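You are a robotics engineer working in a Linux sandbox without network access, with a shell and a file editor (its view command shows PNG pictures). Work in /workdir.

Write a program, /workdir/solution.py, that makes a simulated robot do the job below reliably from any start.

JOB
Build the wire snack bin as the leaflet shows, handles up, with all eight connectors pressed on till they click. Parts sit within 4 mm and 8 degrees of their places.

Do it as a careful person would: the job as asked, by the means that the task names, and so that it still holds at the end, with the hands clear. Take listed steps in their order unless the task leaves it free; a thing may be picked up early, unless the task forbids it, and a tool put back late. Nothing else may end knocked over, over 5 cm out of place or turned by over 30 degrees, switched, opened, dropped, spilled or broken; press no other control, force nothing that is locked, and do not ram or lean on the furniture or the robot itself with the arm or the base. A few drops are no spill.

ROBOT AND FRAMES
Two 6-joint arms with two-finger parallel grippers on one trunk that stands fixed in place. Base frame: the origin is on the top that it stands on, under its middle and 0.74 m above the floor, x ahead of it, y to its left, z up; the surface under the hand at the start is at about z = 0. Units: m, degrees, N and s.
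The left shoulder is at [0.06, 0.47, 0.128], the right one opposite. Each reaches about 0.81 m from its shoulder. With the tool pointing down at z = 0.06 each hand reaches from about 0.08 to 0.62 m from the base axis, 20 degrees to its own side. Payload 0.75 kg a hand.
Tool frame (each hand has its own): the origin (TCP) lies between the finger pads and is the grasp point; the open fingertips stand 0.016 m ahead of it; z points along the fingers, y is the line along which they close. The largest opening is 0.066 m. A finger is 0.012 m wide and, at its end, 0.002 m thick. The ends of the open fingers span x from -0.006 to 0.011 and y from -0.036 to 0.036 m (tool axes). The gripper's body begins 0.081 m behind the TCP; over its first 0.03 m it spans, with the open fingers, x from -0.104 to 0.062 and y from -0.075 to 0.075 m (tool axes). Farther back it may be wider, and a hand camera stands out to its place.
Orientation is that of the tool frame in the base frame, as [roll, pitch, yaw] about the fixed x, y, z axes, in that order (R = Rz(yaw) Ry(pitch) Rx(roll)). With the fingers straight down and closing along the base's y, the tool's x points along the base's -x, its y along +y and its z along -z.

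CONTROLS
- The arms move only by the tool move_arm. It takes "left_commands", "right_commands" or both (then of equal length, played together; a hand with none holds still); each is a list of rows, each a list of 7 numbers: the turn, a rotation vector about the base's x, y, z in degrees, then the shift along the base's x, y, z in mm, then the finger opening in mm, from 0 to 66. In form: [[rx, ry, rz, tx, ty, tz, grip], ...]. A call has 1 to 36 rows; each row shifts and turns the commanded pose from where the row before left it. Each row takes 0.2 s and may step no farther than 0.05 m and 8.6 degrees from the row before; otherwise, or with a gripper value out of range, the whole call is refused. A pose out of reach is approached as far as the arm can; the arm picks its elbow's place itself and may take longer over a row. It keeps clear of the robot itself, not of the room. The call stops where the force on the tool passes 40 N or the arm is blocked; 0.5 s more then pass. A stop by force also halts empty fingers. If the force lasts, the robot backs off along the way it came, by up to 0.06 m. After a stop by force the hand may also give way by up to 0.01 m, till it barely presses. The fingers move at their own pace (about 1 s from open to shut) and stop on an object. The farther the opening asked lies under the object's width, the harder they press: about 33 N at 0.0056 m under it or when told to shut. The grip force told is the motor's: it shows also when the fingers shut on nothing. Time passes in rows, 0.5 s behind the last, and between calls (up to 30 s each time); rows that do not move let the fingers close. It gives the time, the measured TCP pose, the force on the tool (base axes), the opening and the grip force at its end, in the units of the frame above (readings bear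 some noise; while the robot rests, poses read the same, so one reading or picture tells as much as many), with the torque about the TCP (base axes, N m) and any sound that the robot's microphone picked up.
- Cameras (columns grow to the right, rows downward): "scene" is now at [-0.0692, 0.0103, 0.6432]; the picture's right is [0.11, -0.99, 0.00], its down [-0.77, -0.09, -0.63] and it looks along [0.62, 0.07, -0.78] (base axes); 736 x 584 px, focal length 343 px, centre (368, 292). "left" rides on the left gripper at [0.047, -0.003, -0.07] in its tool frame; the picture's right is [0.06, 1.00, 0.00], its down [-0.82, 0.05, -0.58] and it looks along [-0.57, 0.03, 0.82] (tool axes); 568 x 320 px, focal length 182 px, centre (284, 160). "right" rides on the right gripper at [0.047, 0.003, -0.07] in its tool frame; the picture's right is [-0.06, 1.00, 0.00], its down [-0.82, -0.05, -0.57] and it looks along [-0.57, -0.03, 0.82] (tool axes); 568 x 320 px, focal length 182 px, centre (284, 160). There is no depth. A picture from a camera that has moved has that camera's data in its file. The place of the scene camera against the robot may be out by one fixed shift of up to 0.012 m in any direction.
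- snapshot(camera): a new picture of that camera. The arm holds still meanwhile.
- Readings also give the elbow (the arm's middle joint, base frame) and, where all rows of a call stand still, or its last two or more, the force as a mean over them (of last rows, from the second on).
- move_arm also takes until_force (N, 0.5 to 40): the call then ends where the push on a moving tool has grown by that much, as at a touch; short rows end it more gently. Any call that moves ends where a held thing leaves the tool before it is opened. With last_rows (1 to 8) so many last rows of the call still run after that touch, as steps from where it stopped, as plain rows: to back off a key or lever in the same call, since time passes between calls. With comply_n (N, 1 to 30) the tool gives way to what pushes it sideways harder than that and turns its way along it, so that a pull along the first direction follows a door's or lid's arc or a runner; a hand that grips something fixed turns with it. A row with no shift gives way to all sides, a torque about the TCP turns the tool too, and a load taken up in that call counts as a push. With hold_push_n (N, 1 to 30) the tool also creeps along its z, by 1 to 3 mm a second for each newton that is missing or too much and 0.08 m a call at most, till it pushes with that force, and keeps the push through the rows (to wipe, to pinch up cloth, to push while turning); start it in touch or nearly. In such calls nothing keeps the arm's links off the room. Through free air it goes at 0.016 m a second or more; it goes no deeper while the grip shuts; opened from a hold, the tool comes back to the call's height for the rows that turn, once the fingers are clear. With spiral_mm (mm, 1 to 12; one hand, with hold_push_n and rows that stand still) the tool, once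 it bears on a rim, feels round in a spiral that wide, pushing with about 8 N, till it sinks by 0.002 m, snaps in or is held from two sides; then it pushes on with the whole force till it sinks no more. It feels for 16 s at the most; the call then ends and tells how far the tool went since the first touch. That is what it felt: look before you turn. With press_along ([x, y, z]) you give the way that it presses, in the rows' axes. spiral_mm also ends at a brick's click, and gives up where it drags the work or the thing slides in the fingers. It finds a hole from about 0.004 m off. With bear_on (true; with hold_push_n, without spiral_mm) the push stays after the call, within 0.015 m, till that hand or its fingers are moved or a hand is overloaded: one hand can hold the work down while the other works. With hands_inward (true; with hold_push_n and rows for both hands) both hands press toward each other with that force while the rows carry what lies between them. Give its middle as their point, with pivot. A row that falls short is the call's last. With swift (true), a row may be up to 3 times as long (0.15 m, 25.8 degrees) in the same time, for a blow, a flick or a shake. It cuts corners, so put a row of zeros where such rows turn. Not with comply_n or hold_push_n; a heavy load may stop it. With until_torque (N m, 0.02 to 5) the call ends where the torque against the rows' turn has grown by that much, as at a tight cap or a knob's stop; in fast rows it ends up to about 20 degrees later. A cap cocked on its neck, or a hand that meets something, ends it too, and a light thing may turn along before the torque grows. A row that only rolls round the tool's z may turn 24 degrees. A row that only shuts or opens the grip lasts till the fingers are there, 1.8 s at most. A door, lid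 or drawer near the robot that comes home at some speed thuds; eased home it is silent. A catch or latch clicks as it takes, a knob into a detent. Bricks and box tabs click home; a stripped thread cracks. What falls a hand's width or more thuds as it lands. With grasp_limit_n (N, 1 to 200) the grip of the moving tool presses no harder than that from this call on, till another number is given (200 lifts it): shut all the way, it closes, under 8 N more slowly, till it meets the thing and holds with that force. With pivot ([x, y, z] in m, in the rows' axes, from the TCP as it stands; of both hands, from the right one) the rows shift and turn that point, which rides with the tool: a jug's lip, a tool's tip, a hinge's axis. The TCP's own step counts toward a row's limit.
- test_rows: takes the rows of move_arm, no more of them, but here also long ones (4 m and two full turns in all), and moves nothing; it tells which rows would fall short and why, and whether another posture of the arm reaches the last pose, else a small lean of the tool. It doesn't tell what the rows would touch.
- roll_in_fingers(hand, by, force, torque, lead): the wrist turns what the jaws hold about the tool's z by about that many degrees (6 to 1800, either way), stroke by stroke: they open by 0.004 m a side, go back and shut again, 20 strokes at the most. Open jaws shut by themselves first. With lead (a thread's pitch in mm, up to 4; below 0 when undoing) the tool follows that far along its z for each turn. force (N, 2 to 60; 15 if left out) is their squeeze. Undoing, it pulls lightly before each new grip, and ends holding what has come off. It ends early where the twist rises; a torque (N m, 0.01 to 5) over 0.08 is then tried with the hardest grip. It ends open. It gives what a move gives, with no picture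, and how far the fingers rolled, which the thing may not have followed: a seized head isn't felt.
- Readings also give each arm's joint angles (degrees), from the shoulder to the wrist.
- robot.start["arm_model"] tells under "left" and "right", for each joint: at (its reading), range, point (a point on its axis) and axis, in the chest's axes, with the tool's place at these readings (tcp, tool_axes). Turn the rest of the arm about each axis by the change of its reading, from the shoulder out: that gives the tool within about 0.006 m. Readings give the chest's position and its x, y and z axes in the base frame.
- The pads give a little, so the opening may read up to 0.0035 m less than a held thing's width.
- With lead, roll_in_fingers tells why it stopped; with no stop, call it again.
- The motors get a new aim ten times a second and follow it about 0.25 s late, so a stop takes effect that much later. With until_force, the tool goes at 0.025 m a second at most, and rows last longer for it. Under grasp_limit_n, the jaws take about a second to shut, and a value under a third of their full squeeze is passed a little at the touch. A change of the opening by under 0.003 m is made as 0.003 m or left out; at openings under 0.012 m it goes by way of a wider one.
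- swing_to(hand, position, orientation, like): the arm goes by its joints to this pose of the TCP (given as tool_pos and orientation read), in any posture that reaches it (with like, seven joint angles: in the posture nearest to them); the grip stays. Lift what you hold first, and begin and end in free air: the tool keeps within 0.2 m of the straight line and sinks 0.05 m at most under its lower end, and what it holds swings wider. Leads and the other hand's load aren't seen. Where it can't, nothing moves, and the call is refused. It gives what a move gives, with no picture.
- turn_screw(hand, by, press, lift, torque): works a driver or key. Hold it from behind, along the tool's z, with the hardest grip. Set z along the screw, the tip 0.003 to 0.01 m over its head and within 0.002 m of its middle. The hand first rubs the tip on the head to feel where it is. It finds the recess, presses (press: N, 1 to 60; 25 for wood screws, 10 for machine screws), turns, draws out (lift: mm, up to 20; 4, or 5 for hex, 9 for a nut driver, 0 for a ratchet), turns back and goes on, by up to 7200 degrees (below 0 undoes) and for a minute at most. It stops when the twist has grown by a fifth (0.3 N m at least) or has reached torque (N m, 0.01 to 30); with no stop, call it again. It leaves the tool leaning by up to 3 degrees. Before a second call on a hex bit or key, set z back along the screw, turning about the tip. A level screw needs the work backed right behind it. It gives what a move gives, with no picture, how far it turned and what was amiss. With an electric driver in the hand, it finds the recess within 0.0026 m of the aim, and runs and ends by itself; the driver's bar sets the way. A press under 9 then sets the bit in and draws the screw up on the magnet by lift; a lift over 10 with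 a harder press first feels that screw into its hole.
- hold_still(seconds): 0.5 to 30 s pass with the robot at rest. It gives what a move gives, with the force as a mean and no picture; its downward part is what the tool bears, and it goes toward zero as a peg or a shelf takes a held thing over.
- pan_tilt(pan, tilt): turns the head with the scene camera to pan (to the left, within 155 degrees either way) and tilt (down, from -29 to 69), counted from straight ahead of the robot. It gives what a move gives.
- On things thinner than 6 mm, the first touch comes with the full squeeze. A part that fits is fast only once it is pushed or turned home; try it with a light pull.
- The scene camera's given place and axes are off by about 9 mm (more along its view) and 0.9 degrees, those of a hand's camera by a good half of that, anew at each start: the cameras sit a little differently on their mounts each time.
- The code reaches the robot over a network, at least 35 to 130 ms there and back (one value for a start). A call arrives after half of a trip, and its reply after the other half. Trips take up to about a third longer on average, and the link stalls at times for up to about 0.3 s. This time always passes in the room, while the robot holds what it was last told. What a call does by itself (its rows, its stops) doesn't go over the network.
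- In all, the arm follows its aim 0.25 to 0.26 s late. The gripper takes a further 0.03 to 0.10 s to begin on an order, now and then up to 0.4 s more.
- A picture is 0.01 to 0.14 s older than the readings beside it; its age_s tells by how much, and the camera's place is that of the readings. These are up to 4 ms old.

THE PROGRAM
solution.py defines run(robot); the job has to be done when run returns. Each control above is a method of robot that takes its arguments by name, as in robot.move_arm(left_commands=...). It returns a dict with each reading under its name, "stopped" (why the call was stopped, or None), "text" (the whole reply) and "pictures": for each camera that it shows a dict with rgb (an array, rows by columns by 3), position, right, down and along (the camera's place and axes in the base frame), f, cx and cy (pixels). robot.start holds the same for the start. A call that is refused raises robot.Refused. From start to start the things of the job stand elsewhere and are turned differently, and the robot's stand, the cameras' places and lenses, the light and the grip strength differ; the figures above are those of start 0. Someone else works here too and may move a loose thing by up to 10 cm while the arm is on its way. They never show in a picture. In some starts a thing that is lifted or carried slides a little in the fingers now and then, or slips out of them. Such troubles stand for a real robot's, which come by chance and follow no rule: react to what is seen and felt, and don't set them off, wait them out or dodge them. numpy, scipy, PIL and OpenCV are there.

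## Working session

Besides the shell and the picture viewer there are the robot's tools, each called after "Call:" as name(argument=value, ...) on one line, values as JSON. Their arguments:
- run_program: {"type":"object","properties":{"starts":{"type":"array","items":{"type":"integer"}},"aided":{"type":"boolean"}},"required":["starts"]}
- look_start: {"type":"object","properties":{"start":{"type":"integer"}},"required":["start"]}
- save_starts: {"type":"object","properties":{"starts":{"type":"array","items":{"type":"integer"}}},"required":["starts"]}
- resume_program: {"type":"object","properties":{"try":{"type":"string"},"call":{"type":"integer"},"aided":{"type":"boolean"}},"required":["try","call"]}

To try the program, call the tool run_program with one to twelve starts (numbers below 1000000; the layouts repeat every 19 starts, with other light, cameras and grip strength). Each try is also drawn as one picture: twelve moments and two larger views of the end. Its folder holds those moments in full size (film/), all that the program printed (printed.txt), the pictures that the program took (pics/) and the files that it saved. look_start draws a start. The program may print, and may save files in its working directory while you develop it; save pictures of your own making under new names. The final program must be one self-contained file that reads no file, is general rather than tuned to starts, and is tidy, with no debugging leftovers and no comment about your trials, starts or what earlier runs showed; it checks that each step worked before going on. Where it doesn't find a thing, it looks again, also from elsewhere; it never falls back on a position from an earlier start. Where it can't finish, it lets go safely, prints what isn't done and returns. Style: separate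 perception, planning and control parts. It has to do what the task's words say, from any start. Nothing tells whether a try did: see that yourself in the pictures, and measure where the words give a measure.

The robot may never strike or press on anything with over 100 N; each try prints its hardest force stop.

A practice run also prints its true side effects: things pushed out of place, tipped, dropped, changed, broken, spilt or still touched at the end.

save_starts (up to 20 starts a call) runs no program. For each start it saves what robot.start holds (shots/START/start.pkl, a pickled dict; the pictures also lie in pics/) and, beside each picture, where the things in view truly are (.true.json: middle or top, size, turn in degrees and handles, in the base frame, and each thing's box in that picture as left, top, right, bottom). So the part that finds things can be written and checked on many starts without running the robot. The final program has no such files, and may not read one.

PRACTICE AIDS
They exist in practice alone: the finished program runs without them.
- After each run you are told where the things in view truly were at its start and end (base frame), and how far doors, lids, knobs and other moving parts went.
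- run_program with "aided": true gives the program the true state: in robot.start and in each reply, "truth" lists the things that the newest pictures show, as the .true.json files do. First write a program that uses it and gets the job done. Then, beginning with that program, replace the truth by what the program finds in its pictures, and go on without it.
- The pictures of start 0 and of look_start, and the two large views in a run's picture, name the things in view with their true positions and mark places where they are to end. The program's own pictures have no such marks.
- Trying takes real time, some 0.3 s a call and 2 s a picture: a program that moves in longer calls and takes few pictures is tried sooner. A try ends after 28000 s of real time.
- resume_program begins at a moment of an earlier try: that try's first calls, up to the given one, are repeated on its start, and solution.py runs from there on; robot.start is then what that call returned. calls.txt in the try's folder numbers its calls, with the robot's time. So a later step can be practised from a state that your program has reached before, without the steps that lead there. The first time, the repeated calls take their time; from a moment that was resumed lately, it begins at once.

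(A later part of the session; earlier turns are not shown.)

View /tmp/scene_0.png

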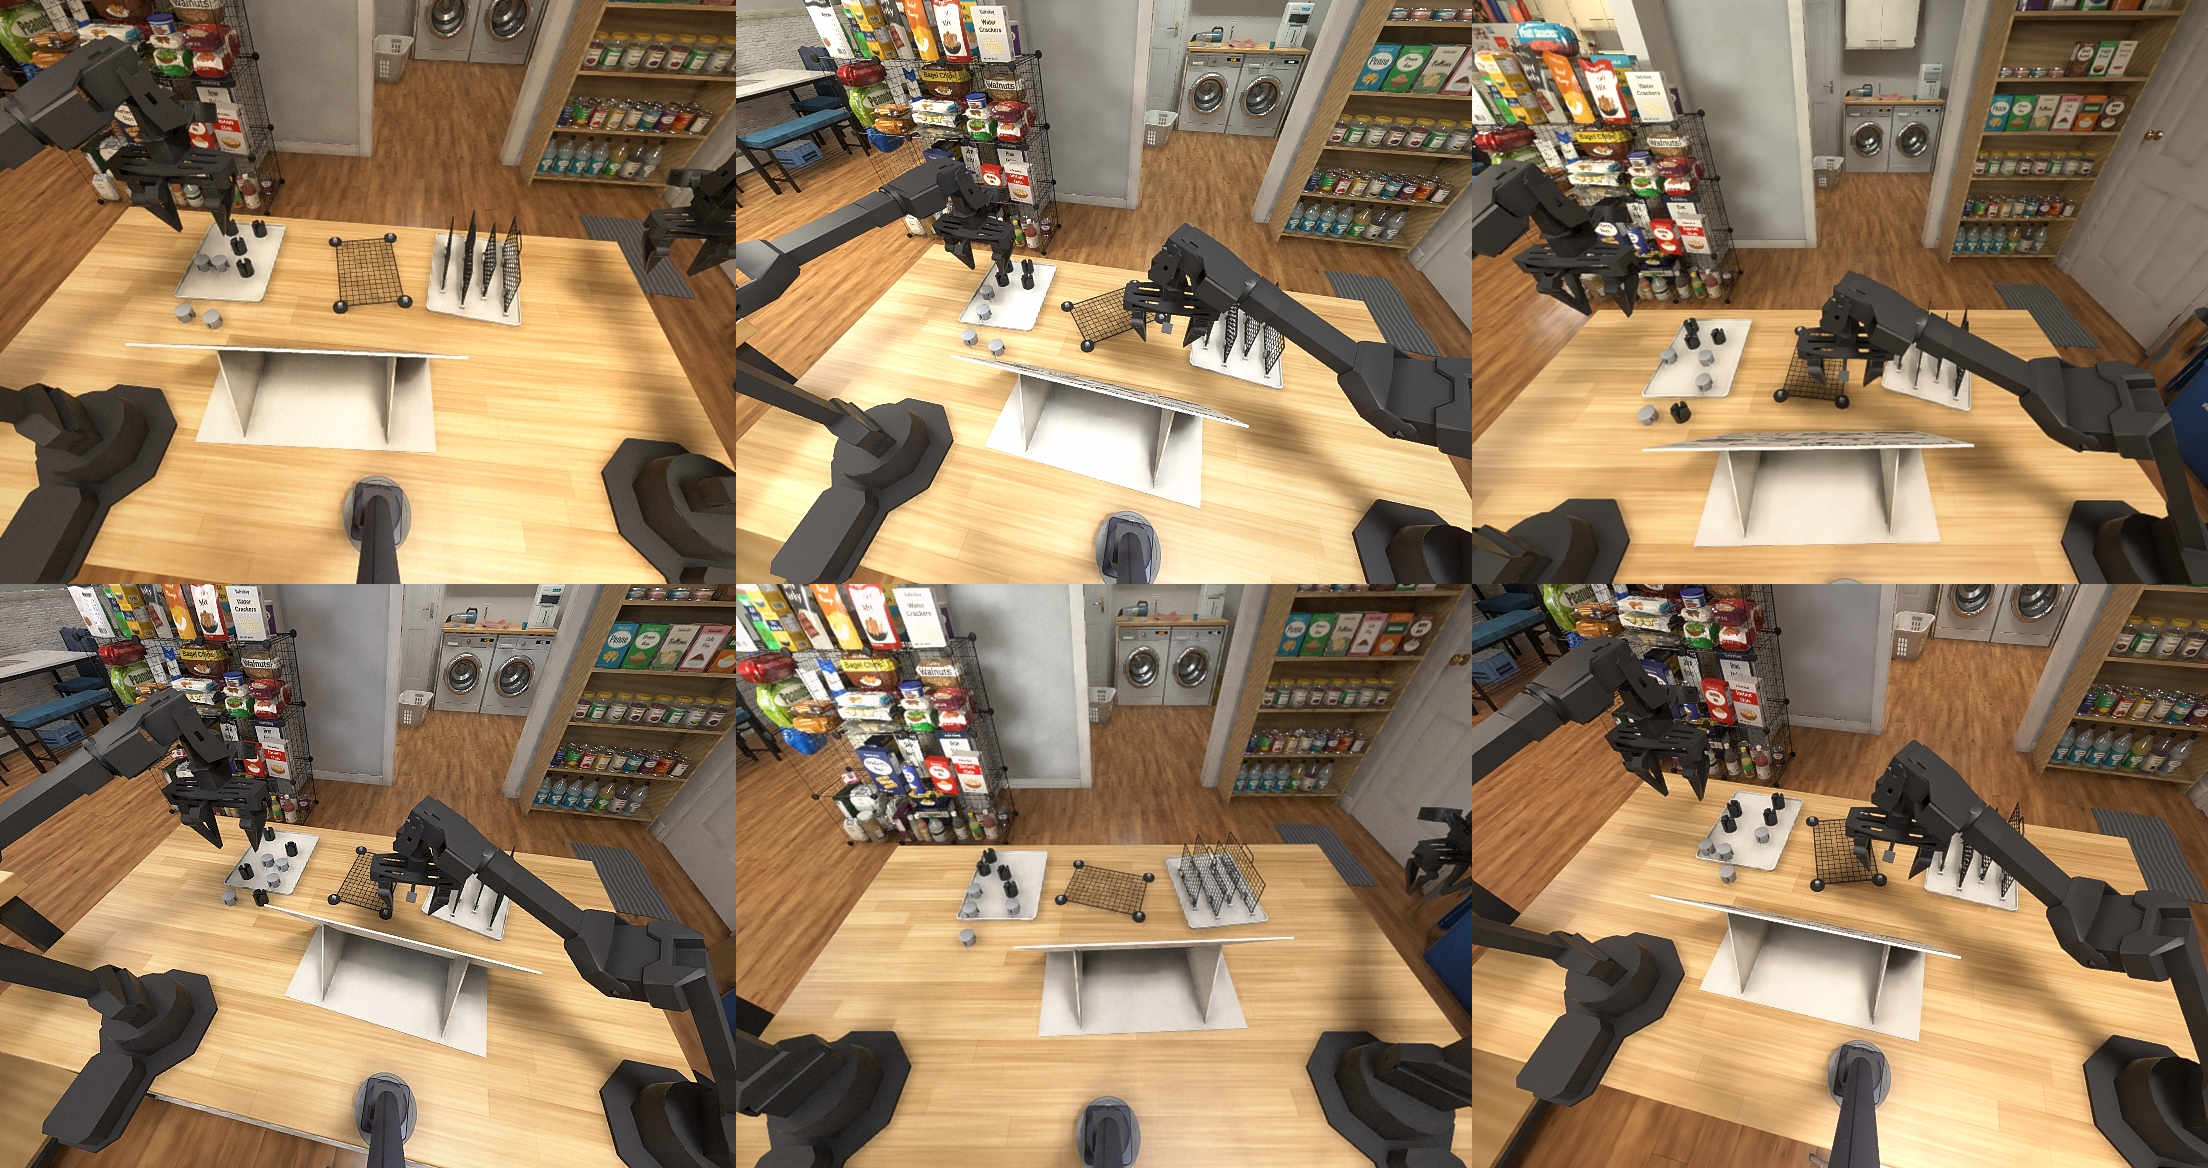

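```bash
mkdir -p /workdir/dev; cd /workdir; cat > dev/kin.py <<'EOF'
import numpy as np
from scipy.spatial.transform import Rotation as Rot
from scipy.optimize import least_squares

def rpy2R(o): return Rot.from_euler('xyz', o, degrees=True).as_matrix()
def R2rpy(R): return Rot.from_matrix(R).as_euler('xyz', degrees=True)
def rv(v): return Rot.from_rotvec(v).as_matrix()
def lg(R): return Rot.from_matrix(R).as_rotvec()
def Rz(d): return rv([0,0,np.radians(d)])
def Ry(d): return rv([0,np.radians(d),0])
def Rx(d): return rv([np.radians(d),0,0])
DOWN=np.diag([-1.,1,-1])

class Arm:
    def __init__(s, start, side):
        m=start['arm_model'][side]
        s.idx=[0,1,3,4,5,6]
        s.at=np.array(m['at'])[s.idx]
        s.rng=np.array(m['range'])[s.idx]
        c=np.array(start['chest position'])
        s.pt=np.array(m['point'])[s.idx]+c
        s.ax=np.array(m['axis'])[s.idx]; s.ax/=np.linalg.norm(s.ax,axis=1)[:,None]
        s.tcp=np.array(m['tcp'])+c
        s.R0=Rot.from_matrix(np.array(m['tool_axes']).T).as_matrix()
    def fk(s,q,full=False):
        R=np.eye(3); t=np.zeros(3); pts=[];axs=[]
        for i in range(6):
            pts.append(R@s.pt[i]+t); axs.append(R@s.ax[i])
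            Ri=rv(s.ax[i]*np.radians(q[i]-s.at[i]))
            t=R@(s.pt[i]-Ri@s.pt[i])+t; R=R@Ri
        if full: return R@s.tcp+t,R@s.R0,np.array(pts),np.array(axs)
        return R@s.tcp+t,R@s.R0
    def ik(s,p,R,q0):
        def f(q):
            a,B=s.fk(q); return np.r_[(a-p)*1000,np.degrees(lg(B@R.T))*3]
        q0=np.clip(q0,s.rng[:,0]+1e-3,s.rng[:,1]-1e-3)
        r=least_squares(f,q0,bounds=(s.rng[:,0],s.rng[:,1]))
        return r.x,np.linalg.norm(r.fun)
EOF
cat > /tmp/t.py <<'EOF'
import sys; sys.path.insert(0,'/workdir/dev')
from kin import *
import pickle
np.set_printoptions(precision=3,suppress=True,linewidth=200)
d=pickle.load(open('/workdir/shots/0/start.pkl','rb'))
for side in ['left','right']:
    A=Arm(d,side)
    print(side,A.fk(A.at)[0],A.fk(A.at)[1])
    print(A.fk(np.zeros(6),True))
    print(A.fk(np.array([0,0,90,0,90,0]),True))
    sg=1 if side=='left' else -1
    print('reach down')
    for z in [0.02,0.06,0.12,0.16,0.2,0.25,0.3]:
        for r in np.arange(0.8,0.3,-0.01):
            q,e=A.ik(np.array([0.06+r,0.47*sg,z]),DOWN,np.array([0,30,90,0,60,0.]))
            if e<0.5: print(z,r,q);break
EOF
python3 /tmp/t.py
```

```text
left [0.3   0.293 0.312] [[-1.     0.001 -0.005]
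 [ 0.001  1.     0.006]
 [ 0.005  0.006 -1.   ]]
(array([0.119, 0.47 , 0.928]), array([[ 1.   ,  0.001, -0.001],
       [-0.001,  1.   ,  0.   ],
       [ 0.001, -0.   ,  1.   ]]), array([[0.06 , 0.47 , 0.08 ],
       [0.06 , 0.47 , 0.128],
       [0.12 , 0.47 , 0.428],
       [0.12 , 0.47 , 0.628],
       [0.119, 0.47 , 0.728],
       [0.119, 0.47 , 0.833]]), array([[ 0.,  0., -1.],
       [-0.,  1.,  0.],
       [-0.,  1., -0.],
       [-0.,  0., -1.],
       [ 0.,  1., -0.],
       [-0., -0., -1.]]))
(array([0.42 , 0.47 , 0.228]), array([[-1.   , -0.001,  0.001],
       [-0.001,  1.   , -0.   ],
       [-0.001, -0.   , -1.   ]]), array([[0.06 , 0.47 , 0.08 ],
       [0.06 , 0.47 , 0.128],
       [0.12 , 0.47 , 0.428],
       [0.32 , 0.47 , 0.428],
       [0.42 , 0.47 , 0.428],
       [0.42 , 0.47 , 0.323]]), array([[ 0.,  0., -1.],
       [-0.,  1.,  0.],
       [-0.,  1., -0.],
       [-1.,  0.,  0.],
       [-0.,  1., -0.],
       [ 0.,  0.,  1.]]))
reach down
0.02 0.5899999999999999 [ 0.022 60.248 30.771 -0.002 89.019 -0.025]
0.06 0.5899999999999999 [ 0.022 62.402 18.85  -0.002 98.786 -0.025]
0.12 0.5699999999999998 [  0.023  53.277  25.152  -0.002 101.61   -0.024]
0.16 0.5599999999999998 [  0.023  56.279  11.228  -0.002 112.496  -0.023]
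0.2 0.5399999999999998 [  0.024  48.317  18.771  -0.002 112.951  -0.022]
0.25 0.5099999999999998 [  0.025  41.052  22.269  -0.002 116.718  -0.021]
0.3 0.46999999999999975 [  0.027  32.067  28.107  -0.002 119.865  -0.019]
right [ 0.396 -0.47   0.205] [[-1.    -0.001 -0.009]
 [-0.001  1.     0.002]
 [ 0.009  0.002 -1.   ]]
(array([ 0.119, -0.47 ,  0.928]), array([[ 1.   , -0.001, -0.001],
       [ 0.001,  1.   , -0.   ],
       [ 0.001,  0.   ,  1.   ]]), array([[ 0.06 , -0.47 ,  0.08 ],
       [ 0.06 , -0.47 ,  0.128],
       [ 0.12 , -0.47 ,  0.428],
       [ 0.12 , -0.47 ,  0.628],
       [ 0.12 , -0.47 ,  0.728],
       [ 0.12 , -0.47 ,  0.833]]), array([[ 0.,  0.,  1.],
       [ 0.,  1.,  0.],
       [ 0.,  1.,  0.],
       [-0., -0.,  1.],
       [ 0.,  1.,  0.],
       [-0., -0.,  1.]]))
(array([ 0.42 , -0.47 ,  0.228]), array([[-1.   ,  0.001,  0.001],
       [ 0.001,  1.   , -0.   ],
       [-0.001, -0.   , -1.   ]]), array([[ 0.06 , -0.47 ,  0.08 ],
       [ 0.06 , -0.47 ,  0.128],
       [ 0.12 , -0.47 ,  0.428],
       [ 0.32 , -0.47 ,  0.428],
       [ 0.42 , -0.47 ,  0.428],
       [ 0.42 , -0.47 ,  0.323]]), array([[ 0.,  0.,  1.],
       [ 0.,  1.,  0.],
       [ 0.,  1.,  0.],
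       [ 1., -0.,  0.],
       [ 0.,  1.,  0.],
       [ 0.,  0., -1.]]))
reach down
0.02 0.5899999999999999 [-0.022 60.293 30.689  0.    89.066 -0.063]
0.06 0.5899999999999999 [-0.022 62.494 18.671  0.    98.883 -0.062]
0.12 0.5699999999999998 [ -0.022  53.322  25.07    0.    101.656  -0.063]
0.16 0.5599999999999998 [ -0.023  56.286  11.221   0.    112.5    -0.063]
0.2 0.5399999999999998 [ -0.024  48.369  18.675   0.    113.004  -0.064]
0.25 0.5099999999999998 [ -0.025  41.079  22.225   0.    116.744  -0.066]
0.3 0.46999999999999975 [ -0.028  32.08   28.093   0.    119.876  -0.068]
```

```bash
cd /workdir; cat > /tmp/t.py <<'EOF'
import sys; sys.path.insert(0,'/workdir/dev')
from kin import *
import pickle
np.set_printoptions(precision=3,suppress=True,linewidth=200)
d=pickle.load(open('/workdir/shots/0/start.pkl','rb'))
A=Arm(d,'left')
for y in [0.27,0.17,0.07,0.0]:
  for x,z,t in [(0.33,0.2,10),(0.33,0.2,25),(0.36,0.12,10),(0.36,0.12,25),(0.3,0.25,20),(0.36,0.25,20)]:
    best=None
    R=Ry(t)@Rz(180)@DOWN
    for q6 in [-140,140]:
        q,e=A.ik(np.array([x,y,z]),R,np.array([50,20,70,0,90,q6]))
        if best is None or e<best[1]: best=(q,e)
    print(x,y,z,t,best[0],round(best[1],1),R[:,2])
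EOF
python3 /tmp/t.py; python3 -c "
from PIL import Image
import pickle
ims=[Image.fromarray(pickle.load(open(f'/workdir/shots/{s}/start.pkl','rb'))['pictures']['left']['rgb']) for s in [0,8,10,14]]
W=Image.new('RGB',(568*2,320*2))
for i,im in enumerate(ims): W.paste(im,(568*(i%2),320*(i//2)))
W.resize((568*3,320*3),Image.LANCZOS).save('/tmp/a.png')"
```

```text
0.33 0.27 0.2 10 [  33.298    1.224   94.481    5.449   92.621 -146.896] 0.0 [-0.174  0.    -0.985]
0.33 0.27 0.2 25 [  29.452    9.599   86.659   12.425  105.44  -149.578] 0.0 [-0.423  0.    -0.906]
0.36 0.27 0.12 10 [  30.877    9.112   99.941    5.173   79.547 -150.492] 0.0 [-0.174  0.    -0.985]
0.36 0.27 0.12 25 [  27.501   17.819   90.483   11.259   94.039 -153.975] 0.0 [-0.423  0.    -0.906]
0.3 0.27 0.25 20 [  32.987    1.568   86.221   11.316  108.794 -144.968] 0.0 [-0.342  0.    -0.94 ]
0.36 0.27 0.25 20 [  28.517   11.974   72.536   10.181  112.848 -149.002] 0.0 [-0.342  0.    -0.94 ]
0.33 0.17 0.2 10 [  44.569   13.461   78.271    6.996   95.347 -135.257] 0.0 [-0.174  0.    -0.985]
0.33 0.17 0.2 25 [  40.259   21.288   69.621   16.647  107.903 -137.277] 0.0 [-0.423  0.    -0.906]
0.36 0.17 0.12 10 [  41.885   19.97    84.071    6.668   83.44  -139.359] 0.0 [-0.174  0.    -0.985]
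0.36 0.17 0.12 25 [  37.981   28.22    73.907   15.187   97.731 -142.661] 0.0 [-0.423  0.    -0.906]
0.3 0.17 0.25 20 [  44.23    14.372   69.123   14.715  110.446 -132.344] 0.0 [-0.342  0.    -0.94 ]
0.36 0.17 0.25 20 [  39.176   25.28    52.409   14.039  117.308 -136.05 ] 0.0 [-0.342  0.    -0.94 ]
0.33 0.07 0.2 10 [  52.713   31.09    50.736    8.15   104.097 -125.755] 0.0 [-0.174  0.    -0.985]
0.33 0.07 0.2 25 [  48.468   41.004   36.325   20.985  118.143 -124.12 ] 0.0 [-0.423  0.    -0.906]
0.36 0.07 0.12 10 [  50.09    35.4     58.657    7.623   92.339 -130.071] 0.0 [-0.174  0.    -0.985]
0.36 0.07 0.12 25 [  46.148   45.199   44.037   18.623  107.711 -130.849] 0.0 [-0.423  0.    -0.906]
0.3 0.07 0.25 20 [  52.385   35.327   35.309   18.289  120.535 -119.855] 0.0 [-0.342  0.    -0.94 ]
0.36 0.07 0.25 20 [  47.09    45.581   16.95    19.063  126.    -122.266] 15.6 [-0.342  0.    -0.94 ]
0.33 0.0 0.2 10 [  56.976   52.73    11.229    9.747  118.536 -118.391] 10.9 [-0.174  0.    -0.985]
0.33 0.0 0.2 25 [  52.513   54.564   11.229   24.886  121.382 -114.572] 25.2 [-0.423  0.    -0.906]
0.36 0.0 0.12 10 [  54.549   60.627   11.229    8.844  113.484 -122.329] 0.9 [-0.174  0.    -0.985]
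0.36 0.0 0.12 25 [  50.47    62.252   11.23    22.312  116.709 -120.414] 17.9 [-0.423  0.    -0.906]
0.3 0.0 0.25 20 [  56.275   48.874   11.229   21.504  123.16  -111.426] 26.2 [-0.342  0.    -0.94 ]
0.36 0.0 0.25 20 [  51.17    49.551   11.232   20.376  118.76  -117.129] 48.1 [-0.342  0.    -0.94 ]
```

View /tmp/a.png

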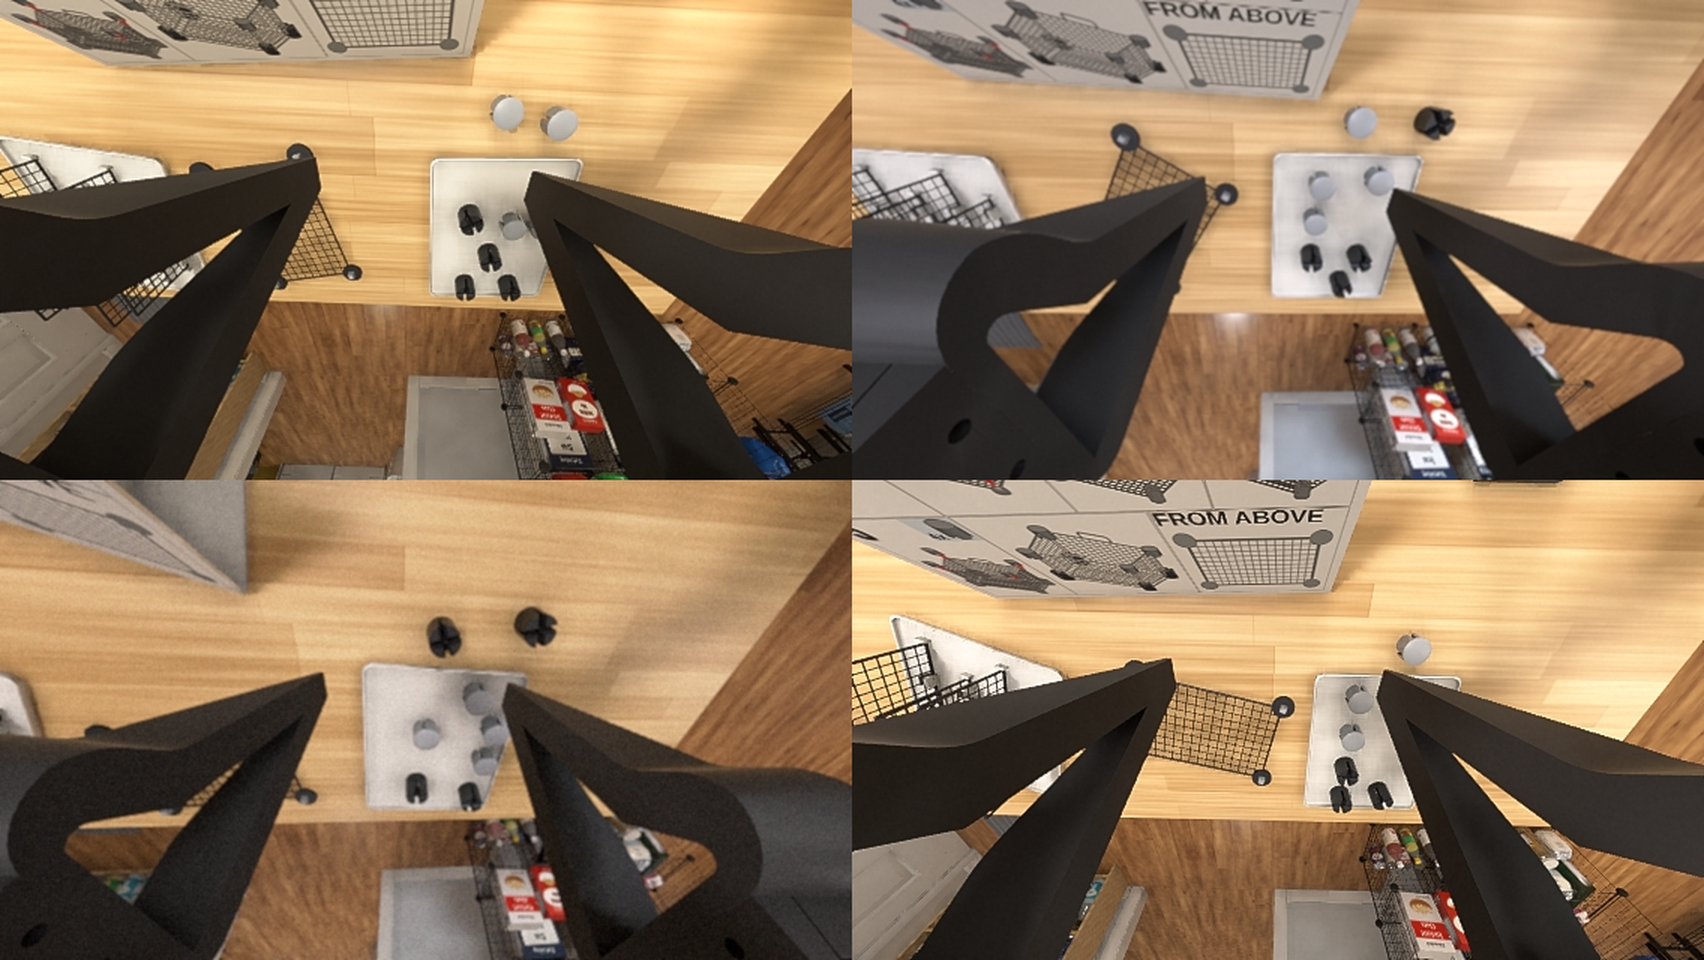

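```bash
cd /workdir; cat > dev/base.py <<'EOF'
import pickle
class Bot:
    def __init__(s, robot):
        s.r=robot; s.last=robot.start; s.arm={k:Arm(robot.start,k) for k in ('left','right')}
        s.cmd={k:s.pose(k) for k in s.arm}; s.grip={k:66. for k in s.arm}
        s.log=[]
    def pose(s,k): return np.array(s.last[k+'_tool_pos']),rpy2R(s.last[k+'_orientation'])
    def q(s,k): return np.array(s.last[k+'_joint angles'])[[0,1,3,4,5,6]]
    def rows(s,k,p,R,g=None,step=0.04,turn=7.):
        p0,R0=s.cmd[k]; d=np.array(p)-p0; w=np.degrees(lg(R@R0.T))
        n=max(1,int(np.ceil(max(np.linalg.norm(d)/step,np.linalg.norm(w)/turn))))
        if g is not None: s.grip[k]=g
        s.cmd[k]=(np.array(p,float),R)
        return [[*(w/n),*(d*1000/n),s.grip[k]] for _ in range(n)]
    def go(s,k,p,R,g=None,step=0.04,turn=7.,**kw):
        rows=s.rows(k,p,R,g,step,turn)
        for i in range(0,len(rows),36):
            s.last=s.r.move_arm(**{k+'_commands':[[float(x) for x in r] for r in rows[i:i+36]]},**kw)
            s.log.append(('move',k,s.cmd[k],s.last))
        a,B=s.pose(k)
        print('go',k,np.round(p,4),'err',np.round((a-p)*1000,1),np.round(np.degrees(lg(B@R.T)),1),'q',s.q(k),'F',s.last[k+'_ft_force'],'w',s.last[k+'_width'],s.last['stopped'], list(s.last.get('pictures',{})))
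        return s.last
    def snap(s,c):
        r=s.r.snapshot(camera=c); s.log.append(('snap',c,None,r)); return r
    def save(s): pickle.dump(s.log,open('log.pkl','wb'))
EOF
cat > dev/exp1.py <<'EOF'
def run(robot):
    b=Bot(robot)
    r=b.go('left',[0.34,0.25,0.28],DOWN); print(r['text']); print(r.keys())
    for p,t in [([0.33,0.25,0.25],20),([0.30,0.22,0.2],35),([0.31,0.12,0.2],25),([0.32,0.04,0.16],15),([0.33,0.12,0.12],30),([0.33,0.23,0.12],35),([0.36,0.2,0.2],30)]:
        b.go('left',p,Ry(t)@DOWN); r=b.snap('left')
    print(r['text'])
    b.go('left',[0.36,0.3,0.2],DOWN)
    b.go('left',[0.35,0.39,0.1],DOWN); b.snap('left')
    b.go('left',[0.35,0.39,0.06],DOWN); b.snap('left')
    b.go('left',[0.50,0.36,0.07],DOWN); b.snap('left')
    b.go('left',[0.47,0.36,0.07],DOWN); b.snap('left')
    b.go('left',[0.44,0.36,0.06],Ry(-20)@DOWN); b.snap('left')
    b.go('left',[0.44,0.12,0.1],DOWN); b.snap('left')
    b.go('left',[0.44,0.12,0.05],DOWN); b.snap('left')
    b.go('left',[0.42,0.12,0.03],Ry(-20)@DOWN); b.snap('left')
    b.go('left',[0.42,0.3,0.2],DOWN)
    b.go('right',[0.45,-0.38,0.2],Rz(90)@DOWN); b.snap('right')
    b.go('right',[0.5,-0.38,0.16],Rz(90)@Ry(-20)@DOWN); b.snap('right')
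    b.go('right',[0.5,-0.36,0.10],Rz(90)@Ry(-30)@DOWN); b.snap('right')
    b.go('right',[0.5,-0.38,0.2],Rz(90)@DOWN)
    b.go('right',[0.4,-0.38,0.22],DOWN)
    b.go('right',[0.45,-0.2,0.22],DOWN); b.snap('right')
    b.snap('scene')
    b.save()
EOF
cat dev/kin.py dev/base.py dev/exp1.py > solution.py
```

```text
(no output)
```

Call:
run_program(starts=[0], aided=true)

```text
start 0: the program ran to its end; ended at 35 s after 44 calls; force stops 0; side effects: none; picture: runs/002_start0/film.png
truly, at the start (base frame, m): wire floor panel middle [0.518, 0.068, 0.008], turned -168.0 degrees; long wire panel middle [0.519, -0.265, 0.073], turned 173.0 degrees; short wire panel middle [0.525, -0.217, 0.062], turned 173.0 degrees; long wire panel middle [0.53, -0.169, 0.073], turned 173.0 degrees; short wire panel middle [0.536, -0.122, 0.062], turned 173.0 degrees; foot connector middle [0.619, 0.372, 0.022], turned 92.0 degrees; top connector middle [0.323, 0.387, 0.015], turned -87.0 degrees; foot connector middle [0.615, 0.452, 0.022], turned 92.0 degrees; top connector middle [0.485, 0.43, 0.019], turned 70.0 degrees; foot connector middle [0.474, 0.362, 0.022], turned -59.0 degrees; top connector middle [0.334, 0.455, 0.015], turned 159.0 degrees; foot connector middle [0.546, 0.404, 0.022], turned 14.0 degrees; top connector middle [0.481, 0.473, 0.019], turned -105.0 degrees; wire bin leaflet middle [0.187, 0.121, 0.133], turned 94.0 degrees; panel tray middle [0.527, -0.196, 0.011], turned 83.0 degrees; connector tray middle [0.517, 0.408, 0.006], turned 92.0 degrees
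truly, at the end (base frame, m): wire floor panel middle [0.517, 0.068, 0.008], turned -168.0 degrees; long wire panel middle [0.519, -0.265, 0.073], turned 173.0 degrees; short wire panel middle [0.525, -0.217, 0.062], turned 173.0 degrees; long wire panel middle [0.53, -0.169, 0.073], turned 173.0 degrees; short wire panel middle [0.536, -0.122, 0.062], turned 173.0 degrees; foot connector middle [0.619, 0.372, 0.022], turned 92.0 degrees; top connector middle [0.323, 0.387, 0.015], turned -87.0 degrees; foot connector middle [0.615, 0.452, 0.022], turned 92.0 degrees; top connector middle [0.485, 0.43, 0.019], turned 70.0 degrees; foot connector middle [0.474, 0.362, 0.022], turned -59.0 degrees; top connector middle [0.334, 0.455, 0.015], turned 159.0 degrees; foot connector middle [0.546, 0.404, 0.022], turned 14.0 degrees; top connector middle [0.481, 0.473, 0.019], turned -105.0 degrees; panel tray middle [0.527, -0.196, 0.011], turned 83.0 degrees; connector tray middle [0.517, 0.408, 0.006], turned 92.0 degrees; wire bin leaflet middle [0.187, 0.121, 0.133], turned 94.0 degrees
 None []
go left [0.33 0.23 0.12] err [-2.5 -2.1 -8.9] [0.7 0.9 0.2] q [ 32.4  23.6  87.1  18.2 100.4  31. ] F [3.3, -1.7, -0.7] w 0.0659 None []
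go left [0.36 0.2  0.2 ] err [-2.3  3.  -1. ] [-0.2 -0.   0.2] q [ 33.8  24.5  66.4  17.9 113.5  37.5] F [-4.1, 2.3, -1.3] w 0.0659 None []
taken
go left [0.36 0.3  0.2 ] err [-0.2 -2.5 -5.6] [ 0.5  1.6 -0.1] q [29.7 -1.1 97.8  0.3 84.9 29.5] F [2.3, -1.9, 1.2] w 0.0659 None []
go left [0.35 0.39 0.1 ] err [-1.9 -1.7 -2. ] [0.1 1.  0.1] q [ 15.7  -4.7 121.3   0.2  64.5  15.7] F [3.0, -1.3, -0.6] w 0.0659 None []
go left [0.35 0.39 0.06] err [-1.8 -0.8  5.7] [-0.3 -0.5  0.1] q [ 15.5  -2.4 125.8   0.2  56.2  15.5] F [0.3, 0.8, 1.4] w 0.0659 None []
go left [0.5  0.36 0.07] err [-6.8  1.3 -1.3] [-0.2 -0.   0.1] q [14.  22.4 90.1  0.2 67.6 14. ] F [-4.1, 1.0, -0.3] w 0.0659 None []
go left [0.47 0.36 0.07] err [ -3.1   2.3 -12.7] [ 0.3  1.7 -0. ] q [14.8 19.9 96.4  0.2 65.4 14.6] F [4.1, -0.8, -0.7] w 0.0659 None []
go left [0.44 0.36 0.06] err [-2.7  2.7 -8.6] [0.1 1.7 0.1] q [ 18.9   6.2 120.4 -10.1  36.5  26.3] F [3.4, -1.2, -0.1] w 0.0659 None []
go left [0.44 0.12 0.1 ] err [-2.4  4.7 -1.7] [ 0.1 -0.3 -0.1] q [42.5 33.4 65.7 -0.2 80.8 42.4] F [-3.8, 4.1, -0.5] w 0.0659 None []
go left [0.44 0.12 0.05] err [-0.6  1.8  3.8] [-0.1 -0.4 -0.1] q [42.6 36.1 69.7 -0.2 73.9 42.5] F [0.5, -0.7, 1.6] w 0.0659 None []
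go left [0.42 0.12 0.03] err [ 2.6  5.2 -5.9] [0.4 0.3 0.9] q [ 49.6  28.7  91.4 -20.3  49.3  62.3] F [4.4, -1.8, 4.5] w 0.0659 None []
go left [0.42 0.3  0.2 ] err [ -1.7  -1.  -14. ] [ 0.7  1.4 -0.1] q [25.5  8.7 87.   0.  85.9 25.4] F [-0.3, -0.3, -2.5] w 0.0659 None []
go right [ 0.45 -0.38  0.2 ] err [-1.7 -1.8  0.4] [ 0.6  0.7 -0.5] q [ 12.4   7.9  85.2   0.7  87.3 -77.2] F [-3.7, -0.7, -2.7] w 0.0659 None []
go right [ 0.5  -0.38  0.16] err [-4.7 -0.9  0.2] [0.2 1.1 0.2] q [  2.6  16.8  82.8  20.5  81.2 -90.7] F [-3.5, 0.3, -0.6] w 0.0659 None []
go right [ 0.5  -0.36  0.1 ] err [ 0.  -1.9  4.3] [0.1 0.2 0.5] q [   1.1   20.8   90.7   31.9   71.3 -100.6] F [0.3, 0.8, 0.0] w 0.0659 None []
go right [ 0.5  -0.38  0.2 ] err [  1.1  -0.3 -10.6] [0.9 2.  0. ] q [ 10.9  19.5  70.8   1.2  91.5 -79.1] F [-1.3, -0.6, -2.0] w 0.0659 None []
go right [ 0.4  -0.38  0.22] err [ 5.7  0.3 -7.3] [-0.6  0.8  0.2] q [14.8  0.2 92.7 -0.3 88.1 14.5] F [4.0, 0.8, 0.6] w 0.0659 None []
go right [ 0.45 -0.2   0.22] err [ 0.1 -3.3 -1.3] [-0.6 -0.1  0.2] q [34.6 23.9 58.3 -0.6 98.  34.3] F [-4.3, -3.2, -2.1] w 0.0659 None []
```

```bash
cd /workdir; ls runs/002_start0 runs/002_start0/*/ | head -100; head -40 runs/002_start0/printed.txt | cut -c1-400; cat > dev/tile.py <<'EOF'
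import sys
from PIL import Image
def tile(files,out,cols=2,scale=1.5,crop=None):
    ims=[Image.open(f).convert('RGB') if isinstance(f,str) else Image.fromarray(f) for f in files]
    if crop: ims=[i.crop(crop) for i in ims]
    ims=[i.resize((int(i.width*scale),int(i.height*scale)),Image.LANCZOS) for i in ims]
    w=max(i.width for i in ims);h=max(i.height for i in ims)
    W=Image.new('RGB',(w*cols,h*((len(ims)+cols-1)//cols)))
    for k,i in enumerate(ims): W.paste(i,(w*(k%cols),h*(k//cols)))
    W.save(out)
if __name__=='__main__':
    tile(sys.argv[4:],sys.argv[1],int(sys.argv[2]),float(sys.argv[3]))
EOF
```

```text
runs/002_start0:
calls.txt
film
film.png
log.pkl
pics
printed.txt
solution.py

runs/002_start0/film/:
00_0s.png
01_6s.png
02_6s.png
03_11s.png
04_17s.png
05_23s.png
06_23s.png
07_29s.png
08_35s.png
09_35s.png
10_35s.png
11_35s.png

runs/002_start0/pics/:
000_left.json
000_left.png
000_right.json
000_right.png
000_scene.json
000_scene.png
003_left.json
003_left.png
005_left.json
005_left.png
007_left.json
007_left.png
010_left.json
010_left.png
012_left.json
012_left.png
014_left.json
014_left.png
016_left.json
016_left.png
020_left.json
020_left.png
022_left.json
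022_left.png
024_left.json
024_left.png
026_left.json
026_left.png
029_left.json
029_left.png
031_left.json
031_left.png
033_left.json
033_left.png
035_left.json
035_left.png
039_right.json
039_right.png
041_right.json
041_right.png
044_right.json
044_right.png
049_right.json
049_right.png
050_scene.json
050_scene.png
go left [0.34 0.25 0.28] err [-3.7  3.9 -0.3] [ 0.2  0.1 -0.1] q [ 38.1  -0.7  81.   -0.1 100.   37.9] F [-2.1, 2.5, -2.2] w 0.0659 None []
time: 1.0
left_tool_pos: [0.3363, 0.2539, 0.2797]
left_orientation: [179.8, -0.1, 179.9]
left_ft_force: [-2.1, 2.5, -2.2]
left_torque: [0.09, 0.06, -0.01]
left_width: 0.0659
left_grip_force: 0.1
left_joint angles: [38.1, -0.7, 0.0, 81.0, -0.1, 100.0, 37.9]
left_elbow: [0.104, 0.436, 0.429]
right_tool_pos: [0.3959, -0.4697, 0.2048]
right_orientation: [179.8, -0.5, -179.9]
right_ft_force: [0.4, 0.7, 0.4]
right_torque: [-0.01, 0.03, -0.03]
right_width: 0.0659
right_grip_force: 0.0
right_joint angles: [-0.1, -3.9, 0.0, 99.0, 0.2, 85.4, -0.2]
right_elbow: [0.0991, -0.4699, 0.4311]
left joints allow a turn about the tool's z of: [210.0, -130.0]
chest position: [0.0, 0.0002, 0.1279]
chest axes: [[1.0, 0.0, 0.0], [0.0, 1.0, 0.0], [0.0, 0.0, 1.0]]
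head pan, tilt: [6.4, 51.2]
dict_keys(['stopped', 'text', 'time', 'left_tool_pos', 'left_orientation', 'left_ft_force', 'left_torque', 'left_width', 'left_grip_force', 'left_joint angles', 'left_elbow', 'right_tool_pos', 'right_orientation', 'right_ft_force', 'right_torque', 'right_width', 'right_grip_force', 'right_joint angles', 'right_elbow', "left joints allow a turn about the tool's z of", 'chest position', 'chest axes'
go left [0.33 0.25 0.25] err [-1.4  1.1  0.2] [ 0.1 -0.8  0.1] q [ 33.3   7.9  77.9  11.  110.1  35.6] F [-3.1, 0.9, -2.2] w 0.0659 None []
go left [0.3  0.22 0.2 ] err [1.5 1.2 3.2] [-0.2 -1.1  0.3] q [ 35.1  14.6  82.   20.4 110.8  37.8] F [1.2, -1.0, 0.2] w 0.0659 None []
go left [0.31 0.12 0.2 ] err [-3.   4.4 -1. ] [0.4 0.4 0.2] q [ 46.1  24.9  64.2  18.9 108.3  49.6] F [-2.7, 3.5, -0.5] w 0.0659 None []
go left [0.32 0.04 0.16] err [-2.8  3.7 -1.8] [0.6 0.6 0. ] q [ 54.   37.6  48.4  12.6 103.5  56. ] F [-3.7, 4.0, -1.2] w 0.0659 None []
go left [0.33 0.12 0.12] err [ -1.7   0.9 -15.8] [ 1.5  0.8 -0.1] q [ 43.7  34.6  67.9  20.1 101.   43.7] F [3.9, -3.4, -0.6] w 0.0659 None []
go left [0.33 0.23 0.12] err [-2.5 -2.1 -8.9] [0.7 0.9 0.2] q [ 32.4  23.6  87.1  18.2 100.4  31. ] F [3.3, -1.7, -0.7] w 0.0659 None []
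go left [0.36 0.2  0.2 ] err [-2.3  3.  -1. ] [-0.2 -0.   0.2] q [ 33.8  24.5  66.4  17.9 113.5  37.5] F [-4.1, 2.3, -1.3] w 0.0659 None []
taken
go left [0.36 0.3  0.2 ] err [-0.2 -2.5 -5.6] [ 0.5  1.6 -0.1] q [29.7 -1.1 97.8  0.3 84.9 29.5] F [2.3, -1.9, 1.2] w 0.0659 None []
go left [0.35 0.39 0.1 ] err [-1.9 -1.7 -2. ] [0.1 1.  0.1] q [ 15.7  -4.7 121.3   0.2  64.5  15.7] F [3.0, -1.3, -0.6] w 0.0659 None []
go left [0.35 0.39 0.06] err [-1.8 -0.8  5.7] [-0.3 -0.5  0.1] q [ 15.5  -2.4 125.8   0.2  56.2  15.5] F [0.3, 0.8, 1.4] w 0.0659 None []
go left [0.5  0.36 0.07] err [-6.8  1.3 -1.3] [-0.2 -0.   0.1] q [14.  22.4 90.1  0.2 67.6 14. ] F [-4.1, 1.0, -0.3] w 0.0659 None []
go left [0.47 0.36 0.07] err [ -3.1   2.3 -12.7] [ 0.3  1.7 -0. ] q [14.8 19.9 96.4  0.2 65.4 14.6] F [4.1, -0.8, -0.7] w 0.0659 None []
go left [0.44 0.36 0.06] err [-2.7  2.7 -8.6] [0.1 1.7 0.1] q [ 18.9   6.2 120.4 -10.1  36.5  26.3] F [3.4, -1.2, -0.1] w 0.0659 None []
go left [0.44 0.12 0.1 ] err [-2.4  4.7 -1.7] [ 0.1 -0.3 -0.1] q [42.5 33.4 65.7 -0.2 80.8 42.4] F [-3.8, 4.1, -0.5] w 0.0659 None []
go left [0.44 0.12 0.05] err [-0.6  1.8  3.8] [-0.1 -0.4 -0.1] q [42.6 36.1 69.7 -0.2 73.9 42.5] F [0.5, -0.7, 1.6] w 0.0659 None []
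go left [0.42 0.12 0.03] err [ 2.6  5.2 -5.9] [0.4 0.3 0.9] q [ 49.6  28.7  91.4 -20.3  49.3  62.3] F [4.4, -1.8, 4.5] w 0.0659 None []
```

```bash
cd /workdir/runs/002_start0/pics; python3 -c "
import sys; sys.path.insert(0,'/workdir/dev')
from tile import tile
tile(['003_left.png','005_left.png','007_left.png','010_left.png','012_left.png','016_left.png'],'/tmp/a.png',2,1.7)"
```

```text
(no output)
```

View /tmp/a.png

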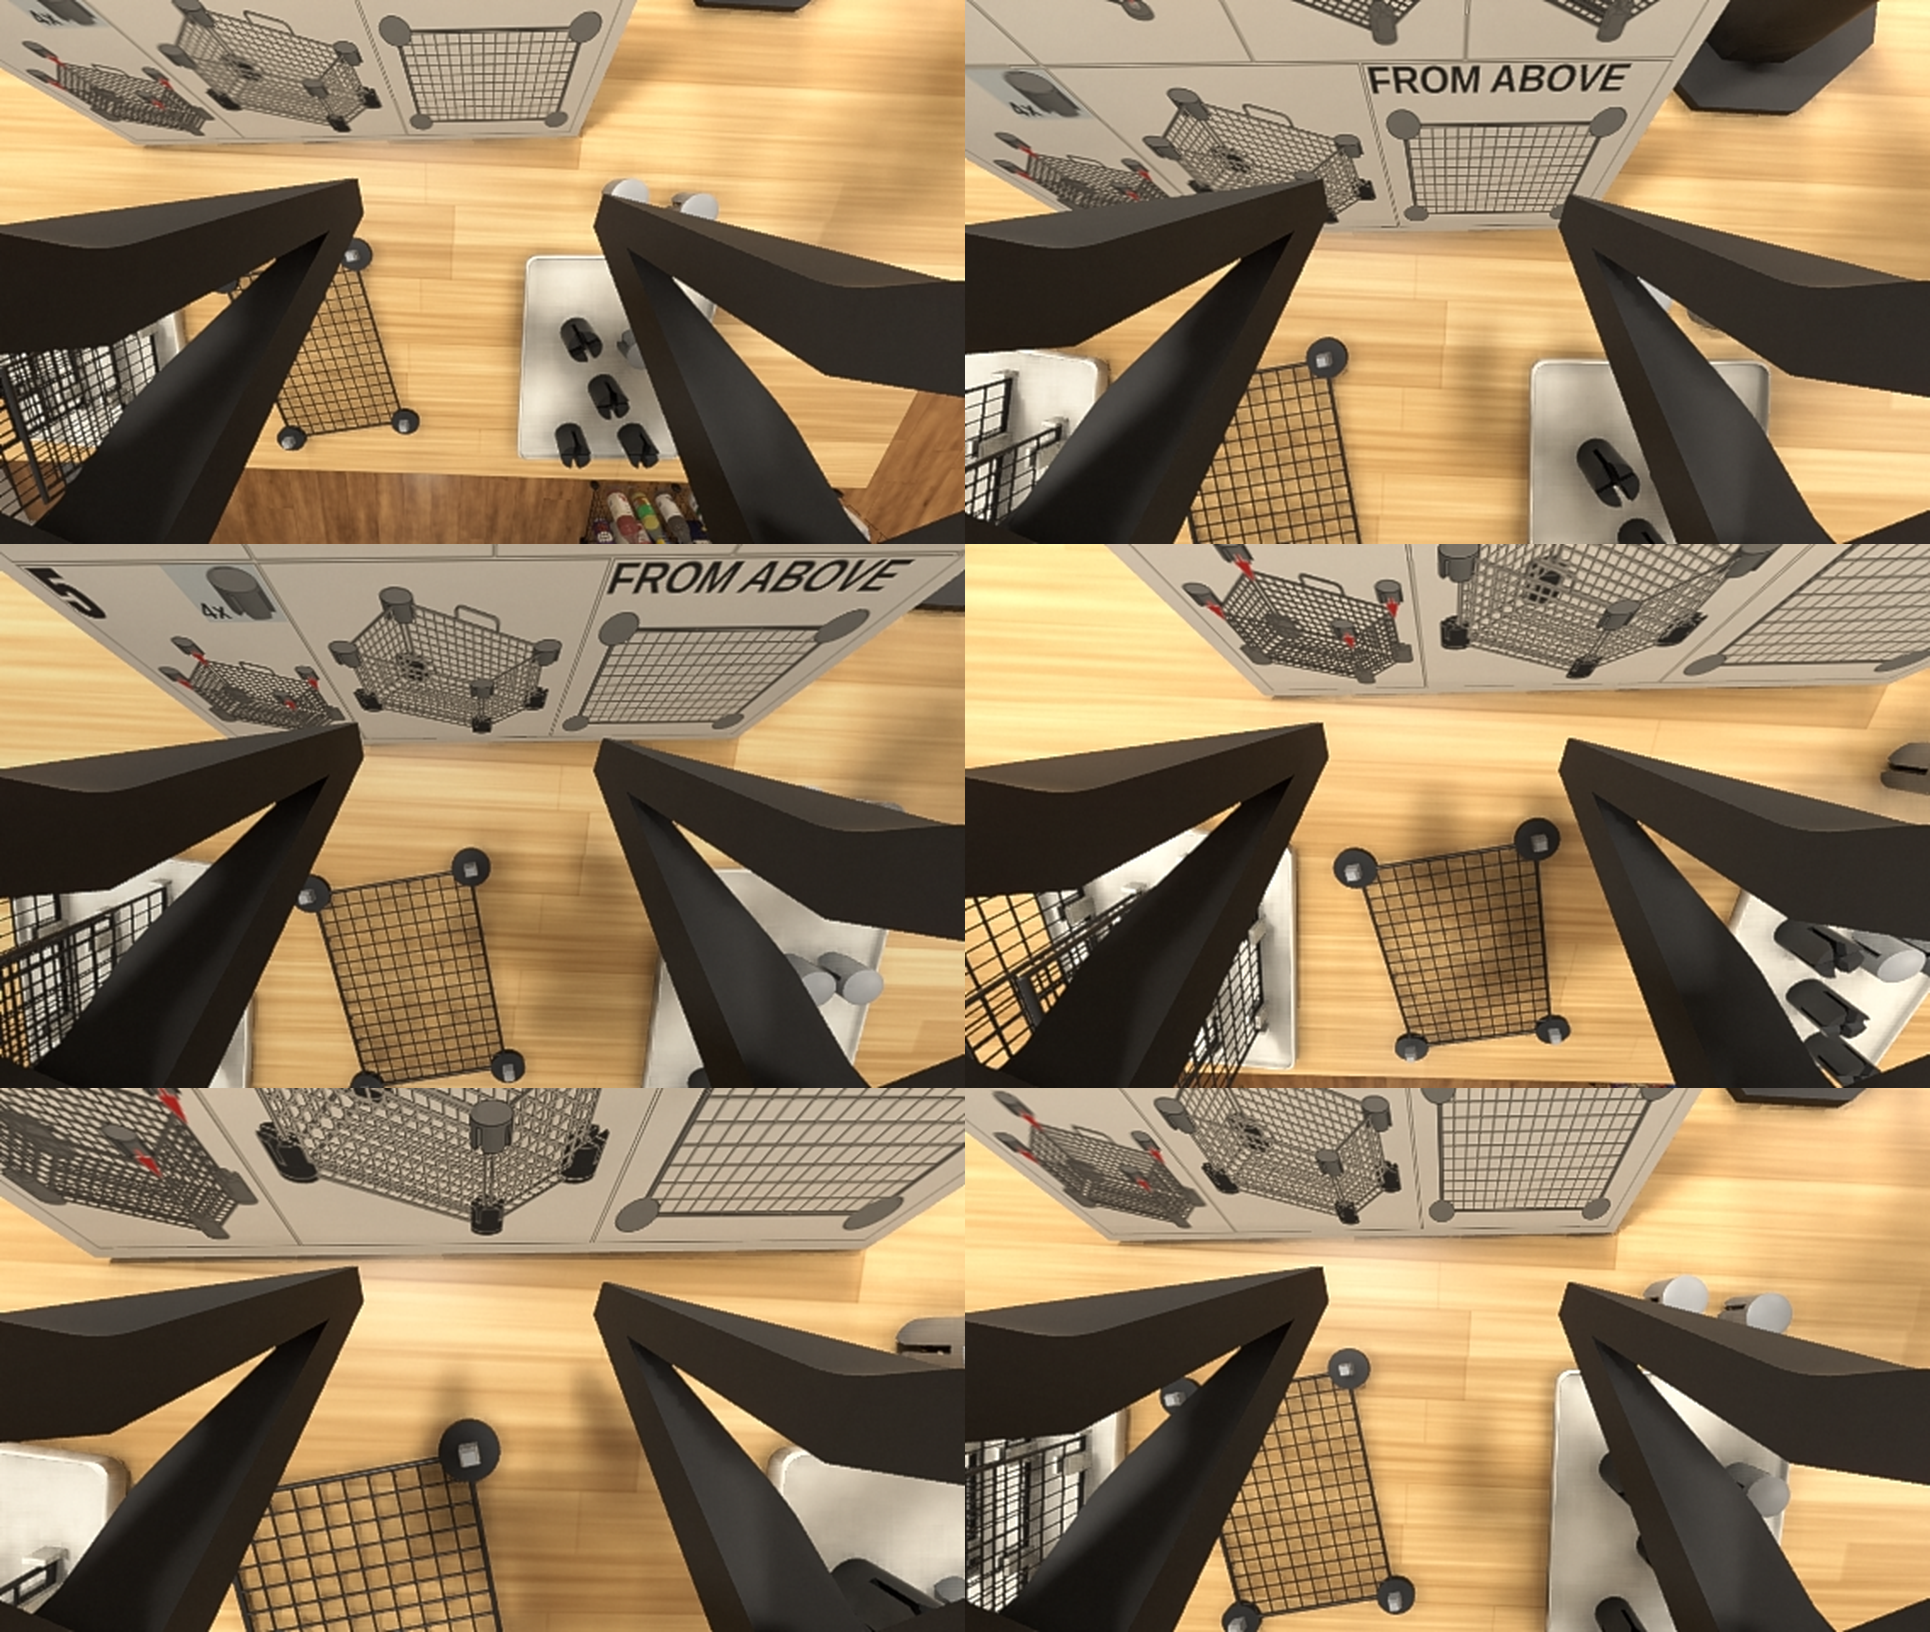

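```bash
cd /workdir/runs/002_start0/pics; python3 -c "
import sys; sys.path.insert(0,'/workdir/dev')
from tile import tile
tile(['022_left.png','024_left.png','029_left.png','035_left.png','039_right.png','041_right.png','044_right.png','049_right.png'],'/tmp/a.png',2,1.6)"
```

```text
(no output)
```

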